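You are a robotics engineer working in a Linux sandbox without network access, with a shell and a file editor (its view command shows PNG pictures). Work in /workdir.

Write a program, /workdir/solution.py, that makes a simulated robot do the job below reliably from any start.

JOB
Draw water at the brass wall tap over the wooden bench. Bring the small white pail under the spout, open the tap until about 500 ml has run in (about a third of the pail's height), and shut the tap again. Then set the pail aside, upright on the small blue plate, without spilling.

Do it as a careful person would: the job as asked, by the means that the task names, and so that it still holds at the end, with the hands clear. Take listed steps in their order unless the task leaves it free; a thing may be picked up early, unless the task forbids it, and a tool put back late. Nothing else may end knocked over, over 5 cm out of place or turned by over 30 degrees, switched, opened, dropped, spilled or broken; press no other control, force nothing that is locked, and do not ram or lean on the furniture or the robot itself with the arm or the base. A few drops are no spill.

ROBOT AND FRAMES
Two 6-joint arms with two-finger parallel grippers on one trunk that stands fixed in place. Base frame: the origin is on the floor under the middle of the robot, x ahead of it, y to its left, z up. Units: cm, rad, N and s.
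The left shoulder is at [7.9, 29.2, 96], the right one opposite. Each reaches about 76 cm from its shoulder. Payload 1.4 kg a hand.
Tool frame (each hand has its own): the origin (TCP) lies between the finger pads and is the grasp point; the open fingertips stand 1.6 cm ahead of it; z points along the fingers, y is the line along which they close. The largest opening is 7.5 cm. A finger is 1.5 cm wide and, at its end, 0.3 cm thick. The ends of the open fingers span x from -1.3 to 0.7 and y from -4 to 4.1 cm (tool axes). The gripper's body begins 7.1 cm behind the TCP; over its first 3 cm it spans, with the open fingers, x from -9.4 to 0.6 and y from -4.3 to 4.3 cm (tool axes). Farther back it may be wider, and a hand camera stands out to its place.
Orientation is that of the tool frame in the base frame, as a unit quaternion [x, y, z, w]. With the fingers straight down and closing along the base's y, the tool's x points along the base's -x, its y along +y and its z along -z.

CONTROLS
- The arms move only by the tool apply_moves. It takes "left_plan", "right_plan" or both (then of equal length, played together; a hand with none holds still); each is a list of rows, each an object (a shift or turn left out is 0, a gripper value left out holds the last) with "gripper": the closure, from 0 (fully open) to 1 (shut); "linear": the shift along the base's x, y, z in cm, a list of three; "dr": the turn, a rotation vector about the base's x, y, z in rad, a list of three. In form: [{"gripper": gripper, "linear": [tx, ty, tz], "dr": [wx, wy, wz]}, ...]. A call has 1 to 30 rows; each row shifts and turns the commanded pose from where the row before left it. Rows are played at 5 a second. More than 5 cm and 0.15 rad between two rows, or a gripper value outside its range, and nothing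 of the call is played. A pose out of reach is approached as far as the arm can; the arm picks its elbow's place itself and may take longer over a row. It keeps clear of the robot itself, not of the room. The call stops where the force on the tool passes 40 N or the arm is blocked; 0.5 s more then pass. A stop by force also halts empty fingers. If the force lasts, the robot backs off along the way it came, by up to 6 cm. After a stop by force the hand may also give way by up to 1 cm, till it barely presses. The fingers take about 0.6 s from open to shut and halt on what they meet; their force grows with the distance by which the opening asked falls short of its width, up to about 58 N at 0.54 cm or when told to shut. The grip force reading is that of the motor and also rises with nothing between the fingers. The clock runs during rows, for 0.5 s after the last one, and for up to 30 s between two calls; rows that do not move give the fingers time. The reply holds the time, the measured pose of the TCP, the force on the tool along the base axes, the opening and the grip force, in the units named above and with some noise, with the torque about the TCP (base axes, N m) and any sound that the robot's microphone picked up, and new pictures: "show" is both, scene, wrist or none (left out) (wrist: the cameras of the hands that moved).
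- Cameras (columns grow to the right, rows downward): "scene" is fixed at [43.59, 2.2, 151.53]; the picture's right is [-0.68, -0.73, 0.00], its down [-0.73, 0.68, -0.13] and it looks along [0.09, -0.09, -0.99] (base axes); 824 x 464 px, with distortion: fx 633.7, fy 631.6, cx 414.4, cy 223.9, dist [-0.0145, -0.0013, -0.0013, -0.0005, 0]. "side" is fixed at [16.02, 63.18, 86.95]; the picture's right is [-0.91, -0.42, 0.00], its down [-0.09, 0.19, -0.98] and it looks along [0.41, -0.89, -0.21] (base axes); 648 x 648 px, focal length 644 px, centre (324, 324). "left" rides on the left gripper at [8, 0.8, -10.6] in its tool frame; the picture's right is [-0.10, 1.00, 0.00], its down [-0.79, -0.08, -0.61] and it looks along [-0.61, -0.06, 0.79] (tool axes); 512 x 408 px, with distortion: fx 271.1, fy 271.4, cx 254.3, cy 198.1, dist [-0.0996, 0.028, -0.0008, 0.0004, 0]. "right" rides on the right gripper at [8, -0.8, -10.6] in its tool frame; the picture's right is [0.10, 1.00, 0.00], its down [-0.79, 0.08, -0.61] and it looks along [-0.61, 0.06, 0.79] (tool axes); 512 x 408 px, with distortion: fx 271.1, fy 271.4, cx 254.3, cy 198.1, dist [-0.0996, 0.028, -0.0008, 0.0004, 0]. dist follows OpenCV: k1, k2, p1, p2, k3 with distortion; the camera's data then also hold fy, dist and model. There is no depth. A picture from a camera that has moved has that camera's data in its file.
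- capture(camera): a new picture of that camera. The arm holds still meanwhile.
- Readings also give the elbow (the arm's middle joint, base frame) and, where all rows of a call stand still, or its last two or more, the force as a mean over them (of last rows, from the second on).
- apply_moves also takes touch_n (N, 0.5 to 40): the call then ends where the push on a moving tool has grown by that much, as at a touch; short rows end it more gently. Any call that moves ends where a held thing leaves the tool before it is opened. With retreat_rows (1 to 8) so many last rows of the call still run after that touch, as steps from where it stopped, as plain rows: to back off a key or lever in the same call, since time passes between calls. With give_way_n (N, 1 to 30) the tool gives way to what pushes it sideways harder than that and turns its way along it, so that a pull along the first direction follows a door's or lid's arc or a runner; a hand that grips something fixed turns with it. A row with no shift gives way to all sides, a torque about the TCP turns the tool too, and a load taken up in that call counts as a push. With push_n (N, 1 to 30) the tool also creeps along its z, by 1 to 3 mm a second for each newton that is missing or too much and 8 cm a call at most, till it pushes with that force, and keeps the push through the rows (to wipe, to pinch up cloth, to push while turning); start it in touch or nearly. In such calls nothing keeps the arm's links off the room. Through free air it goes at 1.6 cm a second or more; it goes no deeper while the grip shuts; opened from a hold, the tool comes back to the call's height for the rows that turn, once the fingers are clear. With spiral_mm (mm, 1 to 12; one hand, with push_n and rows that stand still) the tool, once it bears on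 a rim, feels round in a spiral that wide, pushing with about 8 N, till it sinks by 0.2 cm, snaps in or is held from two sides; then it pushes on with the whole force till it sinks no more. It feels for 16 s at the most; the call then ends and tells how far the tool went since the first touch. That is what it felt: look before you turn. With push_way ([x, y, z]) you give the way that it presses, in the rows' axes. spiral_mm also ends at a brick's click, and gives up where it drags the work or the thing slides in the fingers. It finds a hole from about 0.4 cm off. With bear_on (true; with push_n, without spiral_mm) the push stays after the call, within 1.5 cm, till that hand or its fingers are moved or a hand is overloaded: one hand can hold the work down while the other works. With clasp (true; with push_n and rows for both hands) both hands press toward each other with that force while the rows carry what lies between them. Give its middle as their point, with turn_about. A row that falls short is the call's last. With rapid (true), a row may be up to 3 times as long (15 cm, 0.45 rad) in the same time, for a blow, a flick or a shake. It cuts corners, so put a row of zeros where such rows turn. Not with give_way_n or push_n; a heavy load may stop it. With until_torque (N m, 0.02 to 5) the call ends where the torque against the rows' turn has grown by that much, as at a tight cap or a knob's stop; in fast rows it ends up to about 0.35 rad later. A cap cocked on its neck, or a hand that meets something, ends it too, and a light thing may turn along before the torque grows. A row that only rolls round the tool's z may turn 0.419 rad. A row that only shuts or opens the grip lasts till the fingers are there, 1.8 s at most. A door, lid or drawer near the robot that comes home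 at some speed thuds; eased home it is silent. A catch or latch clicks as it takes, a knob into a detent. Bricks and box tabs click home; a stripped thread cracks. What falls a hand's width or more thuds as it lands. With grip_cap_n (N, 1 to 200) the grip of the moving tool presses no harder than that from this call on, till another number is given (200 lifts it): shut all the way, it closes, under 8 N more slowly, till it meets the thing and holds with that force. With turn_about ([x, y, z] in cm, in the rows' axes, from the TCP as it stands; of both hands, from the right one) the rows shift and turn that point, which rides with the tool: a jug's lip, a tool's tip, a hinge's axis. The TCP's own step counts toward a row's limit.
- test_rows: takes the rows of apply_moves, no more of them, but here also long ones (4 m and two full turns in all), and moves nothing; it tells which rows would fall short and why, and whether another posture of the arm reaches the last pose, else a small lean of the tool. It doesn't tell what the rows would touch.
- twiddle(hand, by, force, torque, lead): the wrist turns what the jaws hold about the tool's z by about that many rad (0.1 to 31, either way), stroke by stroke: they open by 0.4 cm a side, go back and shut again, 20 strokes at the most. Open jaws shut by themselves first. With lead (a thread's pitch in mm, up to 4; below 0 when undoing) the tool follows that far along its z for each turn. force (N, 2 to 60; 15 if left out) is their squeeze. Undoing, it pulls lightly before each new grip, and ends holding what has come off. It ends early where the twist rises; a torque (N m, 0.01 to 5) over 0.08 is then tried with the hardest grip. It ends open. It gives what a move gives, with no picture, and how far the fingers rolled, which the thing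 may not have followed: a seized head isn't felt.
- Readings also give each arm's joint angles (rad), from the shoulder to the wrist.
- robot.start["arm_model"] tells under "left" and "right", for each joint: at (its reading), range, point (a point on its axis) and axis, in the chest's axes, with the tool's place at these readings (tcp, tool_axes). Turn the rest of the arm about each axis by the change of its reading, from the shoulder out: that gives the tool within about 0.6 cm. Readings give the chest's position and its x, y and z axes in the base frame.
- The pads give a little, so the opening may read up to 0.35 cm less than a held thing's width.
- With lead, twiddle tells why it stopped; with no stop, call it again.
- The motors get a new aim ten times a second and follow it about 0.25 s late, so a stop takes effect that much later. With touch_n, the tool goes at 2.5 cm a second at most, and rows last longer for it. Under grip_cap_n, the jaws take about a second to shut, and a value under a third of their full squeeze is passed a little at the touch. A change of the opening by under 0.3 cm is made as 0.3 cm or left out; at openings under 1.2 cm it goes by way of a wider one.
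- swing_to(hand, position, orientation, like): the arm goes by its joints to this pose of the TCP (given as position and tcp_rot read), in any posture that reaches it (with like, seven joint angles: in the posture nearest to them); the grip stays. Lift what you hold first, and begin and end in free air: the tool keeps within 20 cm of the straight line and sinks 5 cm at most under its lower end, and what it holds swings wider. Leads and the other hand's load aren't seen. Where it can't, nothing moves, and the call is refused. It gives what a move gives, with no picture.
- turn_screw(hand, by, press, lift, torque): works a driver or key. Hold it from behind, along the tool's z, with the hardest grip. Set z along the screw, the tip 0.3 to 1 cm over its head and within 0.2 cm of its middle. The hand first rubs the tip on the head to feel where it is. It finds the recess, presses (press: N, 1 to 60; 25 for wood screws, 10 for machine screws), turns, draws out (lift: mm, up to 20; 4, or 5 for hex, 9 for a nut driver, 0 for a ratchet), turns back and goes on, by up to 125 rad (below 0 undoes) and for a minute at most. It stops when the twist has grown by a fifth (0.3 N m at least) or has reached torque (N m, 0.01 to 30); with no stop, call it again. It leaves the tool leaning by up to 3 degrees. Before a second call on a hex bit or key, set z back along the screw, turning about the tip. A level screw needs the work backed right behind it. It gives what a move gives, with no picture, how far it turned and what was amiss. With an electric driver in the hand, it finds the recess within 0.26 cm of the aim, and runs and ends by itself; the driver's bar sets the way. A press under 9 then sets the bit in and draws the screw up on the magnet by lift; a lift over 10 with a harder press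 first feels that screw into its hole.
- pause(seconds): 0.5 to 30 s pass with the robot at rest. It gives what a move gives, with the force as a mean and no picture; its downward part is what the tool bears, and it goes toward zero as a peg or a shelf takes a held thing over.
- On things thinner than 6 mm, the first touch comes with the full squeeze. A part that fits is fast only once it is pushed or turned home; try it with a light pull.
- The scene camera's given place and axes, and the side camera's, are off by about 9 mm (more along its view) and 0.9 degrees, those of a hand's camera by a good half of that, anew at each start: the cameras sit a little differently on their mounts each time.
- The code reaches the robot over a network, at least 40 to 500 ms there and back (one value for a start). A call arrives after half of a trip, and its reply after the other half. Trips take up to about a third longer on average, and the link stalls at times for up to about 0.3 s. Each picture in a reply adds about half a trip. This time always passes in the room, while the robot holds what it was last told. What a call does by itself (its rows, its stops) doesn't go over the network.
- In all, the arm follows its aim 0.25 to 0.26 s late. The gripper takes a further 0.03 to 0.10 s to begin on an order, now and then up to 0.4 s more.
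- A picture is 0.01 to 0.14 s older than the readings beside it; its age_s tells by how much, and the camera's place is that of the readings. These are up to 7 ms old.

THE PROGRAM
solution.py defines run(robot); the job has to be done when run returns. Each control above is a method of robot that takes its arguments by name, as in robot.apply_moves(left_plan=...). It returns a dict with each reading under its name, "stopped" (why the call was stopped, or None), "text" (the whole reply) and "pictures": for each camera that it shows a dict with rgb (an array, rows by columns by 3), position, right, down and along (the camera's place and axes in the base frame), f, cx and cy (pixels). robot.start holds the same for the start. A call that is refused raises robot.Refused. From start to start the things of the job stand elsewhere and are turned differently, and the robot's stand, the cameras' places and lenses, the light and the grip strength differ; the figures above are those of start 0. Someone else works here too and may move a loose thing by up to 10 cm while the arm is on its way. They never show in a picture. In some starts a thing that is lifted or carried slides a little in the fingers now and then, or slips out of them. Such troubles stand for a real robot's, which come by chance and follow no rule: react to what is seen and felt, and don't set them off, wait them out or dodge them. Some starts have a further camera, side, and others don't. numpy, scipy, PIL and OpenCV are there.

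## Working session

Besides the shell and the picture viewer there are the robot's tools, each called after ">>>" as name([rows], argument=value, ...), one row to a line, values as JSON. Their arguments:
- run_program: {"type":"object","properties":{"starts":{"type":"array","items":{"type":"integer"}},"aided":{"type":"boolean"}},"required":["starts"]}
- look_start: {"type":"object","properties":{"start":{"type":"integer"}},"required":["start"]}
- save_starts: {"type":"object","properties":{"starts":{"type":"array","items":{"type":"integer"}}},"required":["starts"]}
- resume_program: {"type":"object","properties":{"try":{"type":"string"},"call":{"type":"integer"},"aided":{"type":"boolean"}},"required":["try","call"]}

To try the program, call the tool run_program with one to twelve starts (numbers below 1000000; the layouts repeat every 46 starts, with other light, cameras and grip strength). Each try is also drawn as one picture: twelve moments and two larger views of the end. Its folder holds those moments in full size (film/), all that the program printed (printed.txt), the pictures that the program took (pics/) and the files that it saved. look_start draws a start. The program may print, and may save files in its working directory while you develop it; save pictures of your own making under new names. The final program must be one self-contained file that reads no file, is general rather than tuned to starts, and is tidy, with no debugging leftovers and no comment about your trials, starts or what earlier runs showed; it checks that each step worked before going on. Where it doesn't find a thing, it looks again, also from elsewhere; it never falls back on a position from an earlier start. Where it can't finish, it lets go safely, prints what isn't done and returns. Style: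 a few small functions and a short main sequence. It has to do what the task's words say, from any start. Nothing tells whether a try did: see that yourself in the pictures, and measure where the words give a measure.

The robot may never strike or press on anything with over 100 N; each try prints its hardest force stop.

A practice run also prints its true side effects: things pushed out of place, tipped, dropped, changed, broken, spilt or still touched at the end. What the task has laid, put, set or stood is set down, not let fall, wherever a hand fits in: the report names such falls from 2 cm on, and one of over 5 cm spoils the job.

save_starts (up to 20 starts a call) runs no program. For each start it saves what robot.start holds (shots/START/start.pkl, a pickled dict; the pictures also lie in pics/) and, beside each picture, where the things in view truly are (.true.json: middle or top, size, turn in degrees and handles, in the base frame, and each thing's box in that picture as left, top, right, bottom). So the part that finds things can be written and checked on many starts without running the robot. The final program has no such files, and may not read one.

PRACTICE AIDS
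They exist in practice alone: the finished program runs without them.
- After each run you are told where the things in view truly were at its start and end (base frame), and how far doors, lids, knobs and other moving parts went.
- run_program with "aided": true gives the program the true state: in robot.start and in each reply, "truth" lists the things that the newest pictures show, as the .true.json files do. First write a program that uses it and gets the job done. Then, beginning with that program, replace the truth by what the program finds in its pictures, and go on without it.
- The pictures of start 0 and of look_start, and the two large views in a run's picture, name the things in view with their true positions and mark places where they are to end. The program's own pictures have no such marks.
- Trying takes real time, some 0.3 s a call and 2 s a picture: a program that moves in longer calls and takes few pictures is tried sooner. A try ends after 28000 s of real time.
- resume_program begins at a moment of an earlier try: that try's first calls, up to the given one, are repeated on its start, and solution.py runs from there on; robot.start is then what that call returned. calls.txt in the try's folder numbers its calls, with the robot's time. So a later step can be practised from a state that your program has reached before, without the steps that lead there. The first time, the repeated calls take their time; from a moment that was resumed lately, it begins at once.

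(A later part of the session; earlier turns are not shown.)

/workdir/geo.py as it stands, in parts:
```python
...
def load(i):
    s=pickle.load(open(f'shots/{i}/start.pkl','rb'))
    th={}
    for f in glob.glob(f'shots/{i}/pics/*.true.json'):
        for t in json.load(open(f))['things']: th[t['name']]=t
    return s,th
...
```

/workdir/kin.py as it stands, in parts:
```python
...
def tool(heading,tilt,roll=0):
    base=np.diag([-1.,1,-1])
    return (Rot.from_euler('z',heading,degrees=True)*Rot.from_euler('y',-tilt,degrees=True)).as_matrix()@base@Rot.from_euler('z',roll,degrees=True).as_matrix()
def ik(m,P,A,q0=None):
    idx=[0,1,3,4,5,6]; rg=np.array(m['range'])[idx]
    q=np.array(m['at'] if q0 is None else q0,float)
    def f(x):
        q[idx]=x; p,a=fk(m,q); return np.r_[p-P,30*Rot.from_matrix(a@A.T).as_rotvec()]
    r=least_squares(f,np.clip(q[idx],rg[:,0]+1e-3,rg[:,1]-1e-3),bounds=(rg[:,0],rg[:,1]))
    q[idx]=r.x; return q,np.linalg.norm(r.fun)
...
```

View /workdir/v/a.png

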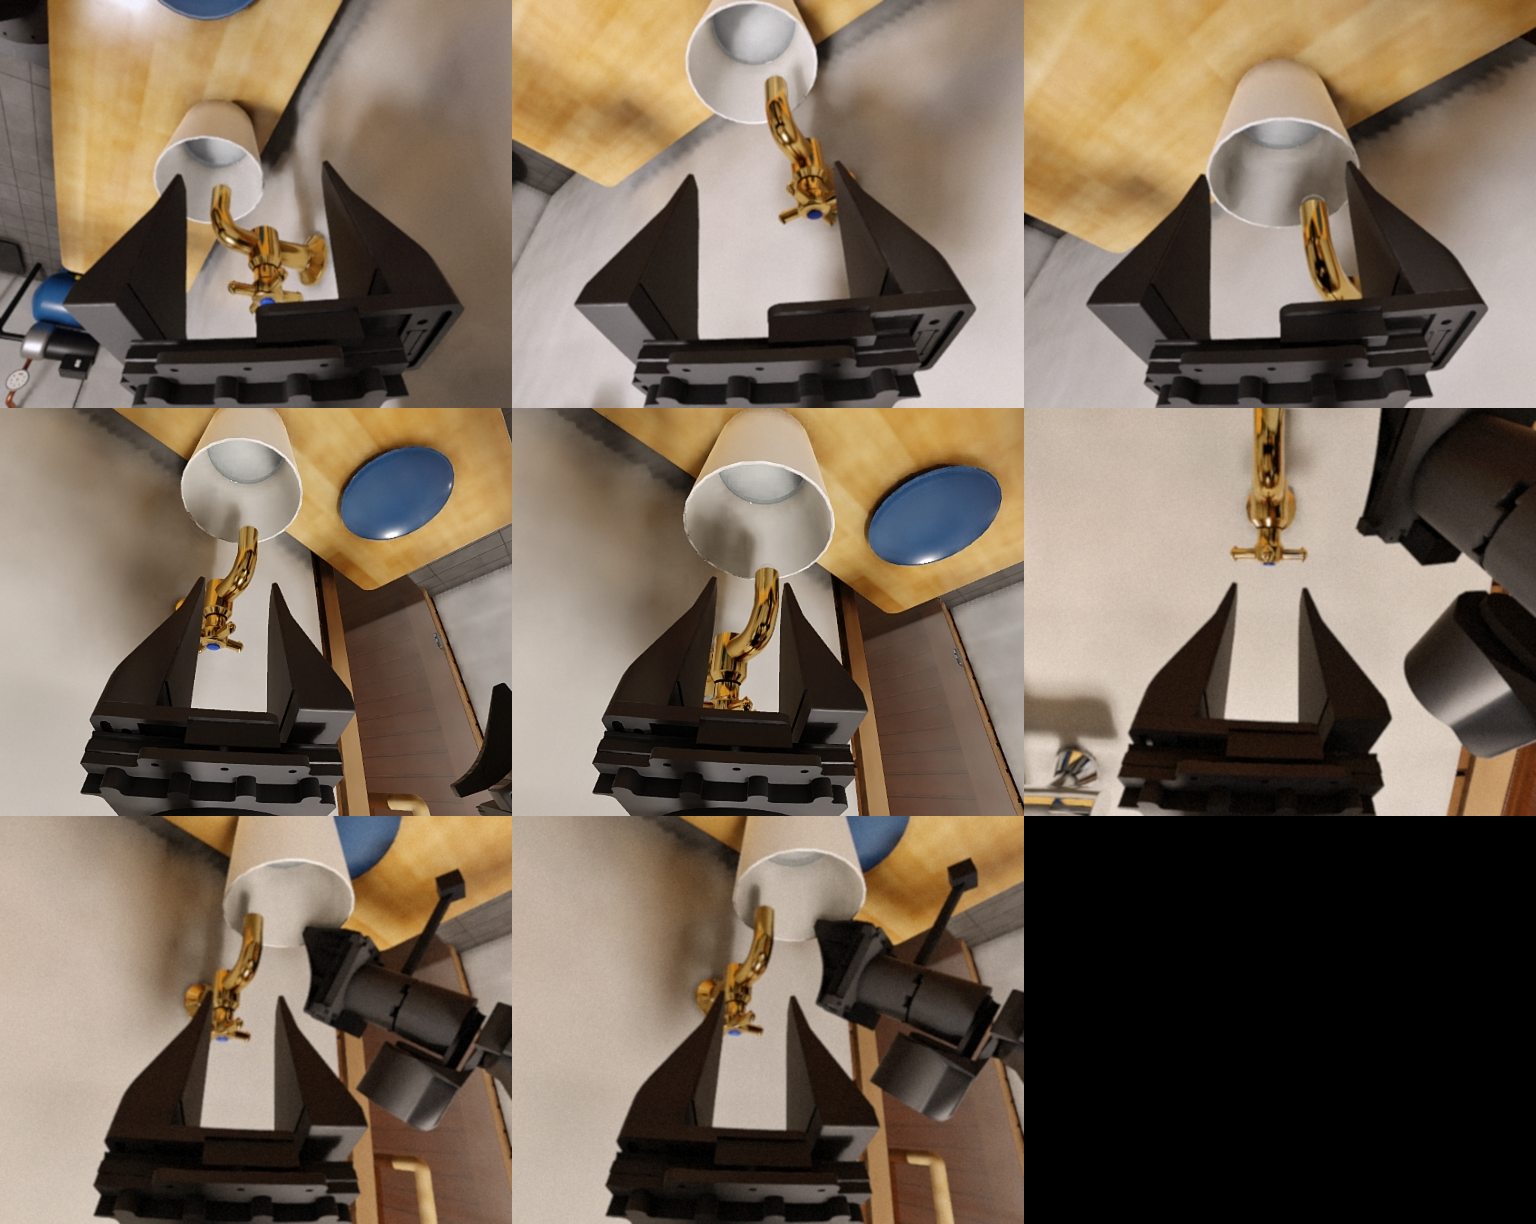

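```bash
cd /workdir && tail -n 60 runs/008_start4/printed.txt | cut -c1-240; echo ------; grep -n -i "head\|now" runs/007_start1/printed.txt | cut -c1-220 | head -50; cat lay.py; python3 -c "
import pickle; L=pickle.load(open('L.pkl','rb')); print(type(L)); print(L if not isinstance(L,dict) else list(L.items())[:3])"
```

```text
  LOOK right open ([61.2, 2.2, 54.7], 4, [47.1, 62.3]) [58.5, 7.9, 46.2] 15.0
TURN t 94.4 heading -9.255788269909303 [-3.02 -0.23 -0.28] [-9.7, -7.0, 5.8] [-0.17, 0.08, 0.55] 1.12 [63.95, 8.78, 58.6] [0.2, 0.2, -0.4] [-0.07, -0.1, -0.06]
  LOOK right shut ([61.2, 2.1, 54.7], 4, [47.1, 62.3]) [58.5, 7.9, 46.2] -0.0
  LOOK side  ([61.2, 2.1, 54.7], 4, [47.1, 62.3]) [58.5, 7.9, 46.2] -0.0
r grip 3.52 0.1 [66.42  0.36 74.31]
r  t 97.7 goal [59.1  0.  76.4] err [-0.06 -0.1  -1.29] rot [ 0.35  0.82 -0.59] F [8.8, 5.1, -5.0] M [0.01, 0.0, -0.01] w 3.52 
  LOOK right tap5 ([61.2, 2.1, 54.7], 4, [47.1, 62.3]) [58.5, 7.9, 46.2] -0.0
r watch t 100.6 goal [55.99 -7.18 76.4 ] err [0.02 0.51 1.19] rot [ 1.12 -1.18  0.09] F [-7.6, -3.4, 1.5] M [0.03, -0.08, -0.06] w 3.52 
  LOOK right level ([61.2, 2.1, 54.7], 3, [47.1, 62.3]) [58.5, 7.9, 46.2] -0.0
  LOOK left level ([61.2, 2.1, 54.7], 3, [47.1, 62.3]) [58.5, 7.9, 46.2] -0.0
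r grip 3.52 0.1 [56.03 -6.67 77.6 ]
r  t 104.6 goal [58.1  0.  76.4] err [-0.53 -0.4  -0.53] rot [-0.28  1.49  0.9 ] F [-5.1, -4.6, 2.2] M [-0.03, 0.03, 0.07] w 3.52 
  LOOK right tap1 ([61.2, 2.1, 54.7], 3, [47.1, 62.2]) [58.5, 7.9, 46.2] -0.0
r  t 106.1 goal [62.1  0.  75. ] err [0.23 0.35 0.55] rot [ 0.86 -1.03 -0.55] F [-6.7, -4.5, 2.7] M [0.08, -0.09, -0.05] w 3.52 
r  t 107.0 goal [62.1  0.  75. ] err [0.11 0.14 0.04] rot [ 0.18 -0.26 -0.29] F [-2.9, -2.2, 2.6] M [0.01, -0.03, -0.05] w 3.52 
  LOOK right tap2 ([61.2, 2.1, 54.7], 3, [47.1, 62.2]) [58.5, 7.9, 46.2] -0.0
r  t 109.0 goal [65.8  0.  74.4] err [-0.02  0.03 -0.1 ] rot [-0.33  0.15  0.33] F [-13.6, -8.7, 5.5] M [0.05, -0.07, 0.03] w 3.52 
  LOOK right tap3 ([61.2, 2.1, 54.7], 3, [47.1, 62.2]) [58.5, 7.9, 46.2] -0.0
r grip 1.0 49.7 [65.82 -0.48 74.25]
  LOOK right tap4 ([61.2, 2.2, 54.7], 3, [47.1, 62.2]) [58.5, 7.9, 46.2] 0.1
TURN t 112.8 heading 37.09354354108382 [-2.76 -2.15 -0.02] [-21.7, -8.1, 10.2] [-0.06, -0.35, -0.54] 1.16 [63.92, 8.79, 58.6] [1.7, 0.1, -0.2] [-0.06, -0.08, -0.04]
  LOOK right open ([61.2, 2.2, 54.6], 3, [47.1, 62.2]) [58.5, 7.9, 46.2] 17.3
TURN t 120.1 heading -8.460067339742908 [-3.01 -0.19 -0.13] [-5.9, -4.8, 3.9] [-0.13, 0.1, 0.48] 1.12 [63.93, 8.81, 58.62] [0.9, 0.1, -0.9] [-0.01, -0.07, -0.02]
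  LOOK right shut ([61.2, 2.2, 54.6], 3, [47.1, 62.2]) [58.5, 7.9, 46.2] -0.0
  LOOK side  ([61.2, 2.2, 54.6], 3, [47.1, 62.2]) [58.5, 7.9, 46.2] -0.0
    TEXT ['right hand out of reach, approached as far as the arm can: row 1 (row 1: the arm is stretched; short by 0.0 cm and 0.07 rad)']
r grip 3.52 0.0 [66.14 -0.27 74.33]
r  t 124.0 goal [59.1  0.  76.4] err [-0.46  0.27 -1.88] rot [-0.86  1.07 -0.79] F [1.8, 0.8, -2.8] M [-0.07, 0.04, 0.01] w 3.52 
  LOOK right tap5 ([61.2, 2.2, 54.6], 3, [47.1, 62.2]) [58.5, 7.9, 46.2] -0.0
r watch t 126.8 goal [55.99 -7.18 76.4 ] err [0.4  0.77 1.7 ] rot [ 1.8  -0.82 -0.09] F [-10.4, -4.5, 1.1] M [0.07, -0.06, -0.02] w 3.52 
  LOOK right level ([61.2, 2.2, 54.7], 3, [47.1, 62.2]) [58.5, 7.9, 46.2] -0.0
  LOOK left level ([61.2, 2.2, 54.7], 3, [47.1, 62.2]) [58.5, 7.9, 46.2] -0.0
l  t 130.6 goal [62.66  9.08 60.2 ] err [-2.07  1.   -1.9 ] rot [2.72 3.86 0.17] F [-2.5, 1.5, -0.9] M [0.19, -0.01, 0.01] w 0.64 
l  t 131.9 goal [62.66  9.08 60.2 ] err [-0.4   0.19 -1.28] rot [0.78 0.83 0.  ] F [12.3, -4.5, -9.6] M [0.21, 0.12, 0.02] w 0.64 
l  t 133.0 goal [62.66  9.08 60.2 ] err [ 0.93 -0.26  1.29] rot [-0.97 -2.48 -0.1 ] F [-2.9, 0.7, -2.2] M [0.16, -0.22, 0.02] w 0.64 
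l  t 134.1 goal [62.66  9.08 60.2 ] err [ 0.31 -0.17  0.73] rot [-0.35 -0.03 -0.13] F [8.2, -2.6, -4.9] M [0.24, 0.01, -0.09] w 0.64 
  LOOK right leaned ([58.1, 2.8, 57.1], 18, [47.6, 66.6]) [58.5, 7.9, 46.2] -0.0
l  t 137.0 goal [54.93 11.15 60.2 ] err [0.99 0.05 0.68] rot [-1.69 -2.21  0.87] F [-2.0, 0.0, -2.9] M [0.01, -0.21, 0.07] w 0.64 
l  t 138.1 goal [54.93 11.15 60.2 ] err [-2.04  0.42 -0.73] rot [ 1.72  4.23 -0.86] F [-7.2, 3.1, 4.3] M [0.04, -0.02, -0.07] w 0.64 
l  t 139.4 goal [54.93 11.15 60.2 ] err [-0.37 -0.14 -0.15] rot [ 0.33  0.94 -0.5 ] F [-6.9, 3.1, 3.0] M [0.21, 0.09, -0.09] w 0.64 
l  t 140.3 goal [54.93 11.15 60.2 ] err [ 0.9  -0.39  0.41] rot [-0.48 -1.7  -0.27] F [2.1, -0.5, -3.1] M [0.18, 0.07, -0.13] w 0.64 
  LOOK right out ([52.1, 4.2, 56.5], 16, [47.2, 65.7]) [61.8, 6.9, 46.2] -0.0
l  t 142.6 goal [55.86 10.9  60.  ] err [ 0.35  0.24 -0.19] rot [-0.21  0.52  0.52] F [-3.0, 0.0, 2.2] M [0.14, 0.06, 0.03] w 0.64 
l  t 143.5 goal [55.86 10.9  60.  ] err [-0.03  0.14 -0.22] rot [ 0.11 -0.05  0.22] F [1.4, -0.3, -1.7] M [0.15, 0.05, 0.01] w 0.64 
  LOOK right out2 ([53.3, 4.4, 55.8], 3, [48.3, 63.4]) [61.8, 6.9, 46.2] -0.0
r  t 145.3 goal [51.52 -5.36 76.2 ] err [ 0.12 -0.24  0.02] rot [-0.07 -0.08 -0.43] F [-6.1, -4.1, 1.6] M [0.05, -0.08, -0.04] w 3.52 
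l  t 147.8 goal [64.26 12.97 59.6 ] err [-1.13 -0.   -1.15] rot [1.08 1.37 0.13] F [-9.3, 2.5, 4.0] M [0.21, -0.14, 0.0] w 0.64 
l  t 149.0 goal [64.26 12.97 59.6 ] err [-0.78  0.17 -0.98] rot [ 1.04  1.56 -0.3 ] F [-6.7, 1.2, 0.4] M [0.27, -0.06, -0.09] w 0.64 
l  t 150.1 goal [64.26 12.97 59.6 ] err [-0.58  0.31 -0.91] rot [ 0.68  1.61 -0.34] F [-7.9, 2.7, -0.1] M [0.31, -0.1, -0.16] w 0.64 
l  t 151.2 goal [64.26 12.97 59.6 ] err [-0.55  0.15 -0.88] rot [ 0.73  1.59 -0.44] F [-9.4, 2.8, 0.6] M [0.27, 0.0, -0.26] w 0.64 
  LOOK right over ([60.7, 6.8, 54.5], 2, [47.2, 61.8]) [61.8, 6.9, 46.2] -0.0
  LOOK left over ([60.7, 6.8, 54.5], 2, [47.2, 61.8]) [61.8, 6.9, 46.2] -0.0
    TEXT ["stopped in row 1 (left hand): the force on the tool changed by as much as was asked; the commanded pose now lies on the row's line, as far along as the tool got"]
l setdown t 152.9 goal [64.26 12.97 56.3 ] err [-1.25  0.57  1.83] rot [ 2.22  3.15 -0.58] F [-1.8, 1.4, 0.1] M [0.13, -0.09, -0.05] w 0.64 stopped in row 1 (left hand): the force on the tool changed by as much as was asked; the commanded p
  LOOK right down ([60.1, 7.3, 53.8], 4, [46.2, 61.4]) [61.8, 6.9, 46.2] -0.0
l grip 3.96 0.0 [63.3  13.43 58.34]
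l  t 156.1 goal [63.3  13.43 64.84] err [ 0.33 -0.1  -0.31] rot [-0.68 -0.89  0.18] F [7.3, -2.0, -5.7] M [0.09, -0.04, -0.01] w 3.96 
l  t 157.6 goal [59.14 14.91 72.4 ] err [ 0.14 -0.23  0.5 ] rot [-0.55 -0.38  0.31] F [5.3, -1.7, -4.0] M [0.03, -0.09, 0.09] w 3.96 
  LOOK right end ([60.9, 7.1, 53.2], 5, [45.3, 61.1]) [61.8, 6.9, 46.2] -0.0
  LOOK left end ([60.9, 7.1, 53.2], 5, [45.3, 61.1]) [61.8, 6.9, 46.2] -0.0
------
import pickle,json,glob,numpy as np,os
for i in sorted(int(d) for d in os.listdir('shots')):
    s=pickle.load(open(f'shots/{i}/start.pkl','rb'))
    th={}
    for f in glob.glob(f'shots/{i}/pics/*.true.json'):
        for t in json.load(open(f))['things']: th[t['name']]=t
    o=f'{i:3d} '
    for n in th:
        t=th[n]
        if 'pail' in n: o+=f"pail {t['centre']} {t['size']} "
    for n in th:
        t=th[n]
        if 'plate' in n: o+=f"plate {t['centre']} {t['size']} "
    t=th.get('tap head')
    if t:o+=f"tap {t['centre']} {t['shut_open']} "
    o+=str([n for n in th if n not in('small berry pail','side plate','tap head')])
    print(o)
    print('      ',list(s['pictures']),s['pictures']['scene']['position'],s['pictures']['scene']['along'],s['pictures']['scene']['f'],s['left_position'],s['right_position'],s['chest position'])
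<class 'list'>
[(0, array([ 51.9, -19. ]), array([60.9,  3.4]), array([69.1,  0. ])), (1, array([ 42.1, -13.6]), array([43. , 21.5]), array([59.1,  0. ])), (2, array([ 45.6, -20.1]), array([42.6,  4.6]), array([59.1, -5. ])), (3, array([ 44.9, -15.1]), array([44.1,  4.1]), array([69.1,  0. ])), (4, array([ 58.1, -20.8]), array([58.5,  7.9]), array([69.1,  0. ])), (5, array([ 39.8, -26.3]), array([54.9,  3.2]), array([64.1,  0. ])), (6, array([ 51.3, -20.3]), array([47.4, 11.8]), array([64.1,  5. ])), (7, array([ 47.3, -28.4]), array([37.3,  0.7]), array([59.1,  5. ])), (8, array([ 43.2, -20.5]), array([48.6, 19.8]), array([64.1,  5. ])), (9, array([ 41.7, -17.6]), array([45.5, 16.4]), array([64.1,  5. ])), (10, array([ 53.1, -33.3]), array([50.4,  5. ]), array([64.1,  0. ])), (11, array([ 38.9, -25.2]), array([43.7, -3.1]), array([64.1,  0. ])), (12, array([44.9, -7.3]), array([43.2, 23.7]), array([64.1,  5. ])), (14, array([ 44.6, -20.7]), array([50. ,  8.4]), array([64.1,  5. ])), (16, array([ 60.9, -20. ]), array([46.3,  9. ]), array([69.1,  5. ])), (17, array([ 46.3, -12.6]), array([35.6, 18.8]), array([59.1,  5. ])), (18, array([ 45.8, -17.2]), array([52.7,  7. ]), array([64.1,  5. ])), (19, array([ 55.8, -29.4]), array([50. , 14.9]), array([69.1,  0. ])), (20, array([ 47.9, -23.4]), array([43.1,  9.1]), array([59.1,  0. ])), (21, array([ 51.3, -10.2]), array([45.1, 16.2]), array([69.1,  0. ])), (23, array([ 48.4, -13.9]), array([45.9,  7.6]), array([64.1,  0. ])), (24, array([ 53. , -22.4]), array([53.7,  3.4]), array([64.1,  0. ])), (26, array([ 55. , -26.1]), array([42.2,  3.6]), array([64.1, -5. ])), (27, array([ 44.6, -24.1]), array([43. ,  9.3]), array([64.1,  0. ])), (28, array([ 40.1, -19.6]), array([46.3,  1.9]), array([64.1,  0. ])), (29, array([ 37.9, -26.2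]), array([46.5, -1.8]), array([59.1,  0. ])), (30, array([ 35.9, -34.6]), array([39.3, -3.9]), array([59.1, -5. ])), (31, array([ 53.9, -11.4]), array([51.7, 12.3]), array([64.1,  5. ])), (32, array([ 45.8, -22.8]), array([46.,  6.]), array([59.1,  0. ])), (33, array([ 45.4, -39.5]), array([51.1,  1.8]), array([64.1, -5. ])), (34, array([ 50.3, -22.6]), array([47.9, -0.6]), array([64.1, -5. ])), (35, array([ 48.2, -22.9]), array([38.8, 18.9]), array([64.1,  0. ])), (36, array([ 34.9, -33.6]), array([47.3, -3.5]), array([59.1,  0. ])), (37, array([ 49.7, -19.8]), array([46.5,  7.1]), array([64.1, -5. ])), (38, array([ 38. , -40.5]), array([43.1,  9. ]), array([59.1,  0. ])), (39, array([ 54. , -23.2]), array([41.8, 12.5]), array([64.1,  0. ])), (41, array([ 54.5, -32.8]), array([53.7,  9.9]), array([69.1,  0. ])), (42, array([ 42.6, -17. ]), array([53.2, 17.7]), array([64.1,  5. ])), (43, array([ 38.6, -12. ]), array([46.3, 11.4]), array([64.1,  0. ])), (44, array([59. , -7.3]), array([53. , 14.1]), array([69.1,  5. ])), (45, array([ 32.1, -33. ]), array([41.2, -4.1]), array([59.1,  0. ]))]
```

```bash
cd /workdir && cat > t.py <<'E'
from kin import *
s=pickle.load(open('shots/0/start.pkl','rb')); M=s['arm_model']
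np.set_printoptions(precision=2,suppress=True,linewidth=150)
print(np.array(M['right']['range']))
for T in [(69.1,5),(69.1,0),(69.1,-5),(64.1,5),(59.1,5),(59.1,-5)]:
  for tilt in (66,72,78,85):
    o=f'{T} tilt {tilt}: '
    for h in (-20,-15,-8,0,30,55):
        P=np.array([T[0]-3.4*np.cos(np.radians(h)),T[1]-3.4*np.sin(np.radians(h)),73.6])
        q,e=ik(M['right'],P,tool(h,tilt)); o+=f' h{h}: {"%.2f/%.2f/%.2f"%(q[3],q[4],q[5]) if e<0.05 else "X%.1f"%e}'
    print(o)
print('left, fill place')
for S in [(64.2,5),(64.2,0),(64.2,-5),(59.2,-5),(54.2,5)]:
  for d,lean in ((9.5,18),(7,18),(5,18),(5,12),(2.5,0),(2.5,-14)):
    o=f'{S} d {d} lean {lean}: '
    for h in (-35,-25,-15,-5,5):
        c=np.array([S[0]-d*.9,S[1]+d*.42,62.]); R=Rot.from_rotvec(np.radians(lean)*np.array([.42,.9,0])).as_matrix(); H=Rot.from_euler('z',h,degrees=True).as_matrix()
        P=c+R@H@[2.3,6.1,-3.8]; A=R@H@Rot.from_euler('x',-5.7,degrees=True).as_matrix()@tool(0,55)
        q,e=ik(M['left'],P,A); o+=f' h{h}: {"%.2f"%(q[3]) if e<0.05 else "X%.1f"%e}'
    print(o)
E
python3 t.py
```

```text
[[-2.58  3.02]
 [-1.54  2.06]
 [ 0.    0.  ]
 [ 0.03  3.05]
 [-1.54  1.54]
 [ 0.03  3.11]
 [-2.06  2.06]]
(69.1, 5) tilt 66:  h-20: X3.1 h-15: X1.9 h-8: X0.3 h0: 0.71/-0.13/2.15 h30: 1.06/-0.42/1.55 h55: 0.79/-0.20/1.04
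(69.1, 5) tilt 72:  h-20: X2.5 h-15: X1.2 h-8: 0.50/-0.12/2.35 h0: 0.83/-0.36/2.19 h30: 1.14/-0.62/1.55 h55: 0.90/-0.42/1.01
(69.1, 5) tilt 78:  h-20: X2.1 h-15: X0.9 h-8: 0.60/-0.36/2.39 h0: 0.88/-0.56/2.22 h30: 1.18/-0.80/1.55 h55: 0.94/-0.62/0.98
(69.1, 5) tilt 85:  h-20: X2.2 h-15: X0.9 h-8: 0.59/-0.60/2.42 h0: 0.87/-0.78/2.24 h30: 1.18/-0.99/1.55 h55: 0.94/-0.82/0.96
(69.1, 0) tilt 66:  h-20: X0.3 h-15: 0.64/0.03/2.36 h-8: 0.89/-0.19/2.24 h0: 1.06/-0.35/2.09 h30: 1.25/-0.53/1.47 h55: 0.98/-0.27/0.97
(69.1, 0) tilt 72:  h-20: 0.48/0.01/2.51 h-15: 0.77/-0.22/2.42 h-8: 0.98/-0.41/2.29 h0: 1.13/-0.55/2.12 h30: 1.31/-0.72/1.47 h55: 1.06/-0.48/0.93
(69.1, 0) tilt 78:  h-20: 0.60/-0.27/2.56 h-15: 0.82/-0.45/2.46 h-8: 1.02/-0.62/2.32 h0: 1.17/-0.74/2.15 h30: 1.34/-0.90/1.46 h55: 1.10/-0.68/0.90
(69.1, 0) tilt 85:  h-20: 0.58/-0.55/2.60 h-15: 0.81/-0.70/2.50 h-8: 1.01/-0.84/2.35 h0: 1.16/-0.95/2.17 h30: 1.34/-1.09/1.46 h55: 1.09/-0.90/0.88
(69.1, -5) tilt 66:  h-20: 0.88/-0.08/2.39 h-15: 1.02/-0.22/2.30 h-8: 1.17/-0.37/2.18 h0: 1.28/-0.49/2.02 h30: 1.38/-0.60/1.39 h55: 1.10/-0.30/0.90
(69.1, -5) tilt 72:  h-20: 0.97/-0.31/2.45 h-15: 1.10/-0.44/2.35 h-8: 1.23/-0.58/2.22 h0: 1.34/-0.69/2.05 h30: 1.44/-0.79/1.38 h55: 1.16/-0.51/0.85
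(69.1, -5) tilt 78:  h-20: 1.01/-0.54/2.49 h-15: 1.13/-0.65/2.39 h-8: 1.26/-0.78/2.25 h0: 1.37/-0.88/2.07 h30: 1.47/-0.97/1.37 h55: 1.19/-0.71/0.81
(69.1, -5) tilt 85:  h-20: 0.99/-0.80/2.53 h-15: 1.11/-0.89/2.43 h-8: 1.25/-1.00/2.27 h0: 1.36/-1.08/2.09 h30: 1.46/-1.16/1.37 h55: 1.18/-0.94/0.79
(64.1, 5) tilt 66:  h-20: X0.2 h-15: 0.70/0.09/2.46 h-8: 0.96/-0.16/2.35 h0: 1.15/-0.35/2.20 h30: 1.40/-0.62/1.59 h55: 1.26/-0.46/1.08
(64.1, 5) tilt 72:  h-20: 0.52/0.10/2.61 h-15: 0.82/-0.16/2.53 h-8: 1.04/-0.38/2.40 h0: 1.21/-0.55/2.24 h30: 1.46/-0.81/1.59 h55: 1.31/-0.66/1.04
(64.1, 5) tilt 78:  h-20: 0.64/-0.19/2.67 h-15: 0.87/-0.40/2.58 h-8: 1.08/-0.60/2.44 h0: 1.24/-0.76/2.28 h30: 1.49/-0.99/1.60 h55: 1.34/-0.85/1.02
(64.1, 5) tilt 85:  h-20: 0.64/-0.53/2.72 h-15: 0.86/-0.70/2.62 h-8: 1.06/-0.85/2.48 h0: 1.23/-0.98/2.30 h30: 1.48/-1.18/1.60 h55: 1.33/-1.06/1.00
(59.1, 5) tilt 66:  h-20: 0.91/0.16/2.58 h-15: 1.09/-0.06/2.51 h-8: 1.28/-0.29/2.40 h0: 1.42/-0.48/2.26 h30: 1.67/-0.78/1.64 h55: 1.57/-0.66/1.11
(59.1, 5) tilt 72:  h-20: 0.99/-0.07/2.66 h-15: 1.16/-0.28/2.58 h-8: 1.33/-0.50/2.46 h0: 1.47/-0.68/2.31 h30: 1.71/-0.97/1.65 h55: 1.61/-0.85/1.08
(59.1, 5) tilt 78:  h-20: 1.05/-0.34/2.73 h-15: 1.20/-0.54/2.64 h-8: 1.36/-0.73/2.51 h0: 1.49/-0.89/2.34 h30: 1.73/-1.15/1.65 h55: 1.63/-1.04/1.06
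(59.1, 5) tilt 85:  h-20: 1.05/-0.72/2.79 h-15: 1.19/-0.86/2.69 h-8: 1.34/-1.00/2.55 h0: 1.47/-1.13/2.37 h30: 1.72/-1.34/1.66 h55: 1.62/-1.25/1.04
(59.1, -5) tilt 66:  h-20: 1.53/-0.34/2.48 h-15: 1.62/-0.49/2.40 h-8: 1.72/-0.64/2.27 h0: 1.81/-0.78/2.12 h30: 1.93/-0.94/1.46 h55: 1.76/-0.71/0.94
(59.1, -5) tilt 72:  h-20: 1.57/-0.56/2.55 h-15: 1.66/-0.70/2.46 h-8: 1.76/-0.85/2.32 h0: 1.85/-0.98/2.15 h30: 1.96/-1.14/1.46 h55: 1.80/-0.91/0.89
(59.1, -5) tilt 78:  h-20: 1.59/-0.81/2.61 h-15: 1.67/-0.93/2.51 h-8: 1.77/-1.07/2.36 h0: 1.86/-1.18/2.18 h30: 1.97/-1.32/1.45 h55: 1.81/-1.12/0.85
(59.1, -5) tilt 85:  h-20: 1.57/-1.12/2.65 h-15: 1.65/-1.21/2.55 h-8: 1.75/-1.31/2.39 h0: 1.83/-1.40/2.21 h30: 1.95/-1.53/1.45 h55: 1.79/-1.35/0.83
left, fill place
(64.2, 5) d 9.5 lean 18:  h-35: 1.02 h-25: 1.19 h-15: 1.31 h-5: 1.39 h5: 1.43
(64.2, 5) d 7 lean 18:  h-35: 0.74 h-25: 0.97 h-15: 1.12 h-5: 1.21 h5: 1.26
(64.2, 5) d 5 lean 18:  h-35: X0.2 h-25: 0.73 h-15: 0.93 h-5: 1.04 h5: 1.10
(64.2, 5) d 5 lean 12:  h-35: 0.64 h-25: 0.90 h-15: 1.06 h-5: 1.15 h5: 1.21
(64.2, 5) d 2.5 lean 0:  h-35: 0.59 h-25: 0.85 h-15: 1.00 h-5: 1.09 h5: 1.15
(64.2, 5) d 2.5 lean -14:  h-35: 0.77 h-25: 0.93 h-15: 1.04 h-5: 1.12 h5: 1.17
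(64.2, 0) d 9.5 lean 18:  h-35: 0.89 h-25: 1.07 h-15: 1.19 h-5: 1.26 h5: 1.29
(64.2, 0) d 7 lean 18:  h-35: 0.48 h-25: 0.81 h-15: 0.97 h-5: 1.05 h5: 1.09
(64.2, 0) d 5 lean 18:  h-35: X1.3 h-25: 0.41 h-15: 0.72 h-5: 0.85 h5: 0.89
(64.2, 0) d 5 lean 12:  h-35: X0.1 h-25: 0.72 h-15: 0.89 h-5: 0.99 h5: 1.03
(64.2, 0) d 2.5 lean 0:  h-35: X0.4 h-25: 0.63 h-15: 0.82 h-5: 0.92 h5: 0.97
(64.2, 0) d 2.5 lean -14:  h-35: 0.54 h-25: 0.76 h-15: 0.89 h-5: 0.97 h5: 1.01
(64.2, -5) d 9.5 lean 18:  h-35: 0.66 h-25: 0.88 h-15: 1.01 h-5: 1.07 h5: 1.09
(64.2, -5) d 7 lean 18:  h-35: X1.1 h-25: 0.45 h-15: 0.71 h-5: 0.81 h5: 0.83
(64.2, -5) d 5 lean 18:  h-35: X2.7 h-25: X1.4 h-15: X0.4 h-5: 0.42 h5: 0.47
(64.2, -5) d 5 lean 12:  h-35: X1.6 h-25: X0.3 h-15: 0.60 h-5: 0.72 h5: 0.75
(64.2, -5) d 2.5 lean 0:  h-35: X2.0 h-25: X0.7 h-15: 0.46 h-5: 0.63 h5: 0.68
(64.2, -5) d 2.5 lean -14:  h-35: X1.0 h-25: 0.34 h-15: 0.62 h-5: 0.72 h5: 0.76
(59.2, -5) d 9.5 lean 18:  h-35: 1.16 h-25: 1.28 h-15: 1.36 h-5: 1.40 h5: 1.40
(59.2, -5) d 7 lean 18:  h-35: 0.94 h-25: 1.08 h-15: 1.18 h-5: 1.22 h5: 1.22
(59.2, -5) d 5 lean 18:  h-35: 0.68 h-25: 0.89 h-15: 1.00 h-5: 1.06 h5: 1.06
(59.2, -5) d 5 lean 12:  h-35: 0.86 h-25: 1.02 h-15: 1.12 h-5: 1.17 h5: 1.18
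(59.2, -5) d 2.5 lean 0:  h-35: 0.81 h-25: 0.97 h-15: 1.06 h-5: 1.12 h5: 1.13
(59.2, -5) d 2.5 lean -14:  h-35: 0.93 h-25: 1.03 h-15: 1.10 h-5: 1.15 h5: 1.16
(54.2, 5) d 9.5 lean 18:  h-35: 1.68 h-25: 1.78 h-15: 1.85 h-5: 1.90 h5: 1.92
(54.2, 5) d 7 lean 18:  h-35: 1.55 h-25: 1.65 h-15: 1.73 h-5: 1.78 h5: 1.80
(54.2, 5) d 5 lean 18:  h-35: 1.43 h-25: 1.54 h-15: 1.62 h-5: 1.68 h5: 1.70
(54.2, 5) d 5 lean 12:  h-35: 1.51 h-25: 1.61 h-15: 1.69 h-5: 1.74 h5: 1.76
(54.2, 5) d 2.5 lean 0:  h-35: 1.47 h-25: 1.56 h-15: 1.63 h-5: 1.68 h5: 1.71
(54.2, 5) d 2.5 lean -14:  h-35: 1.51 h-25: 1.57 h-15: 1.62 h-5: 1.66 h5: 1.69
```

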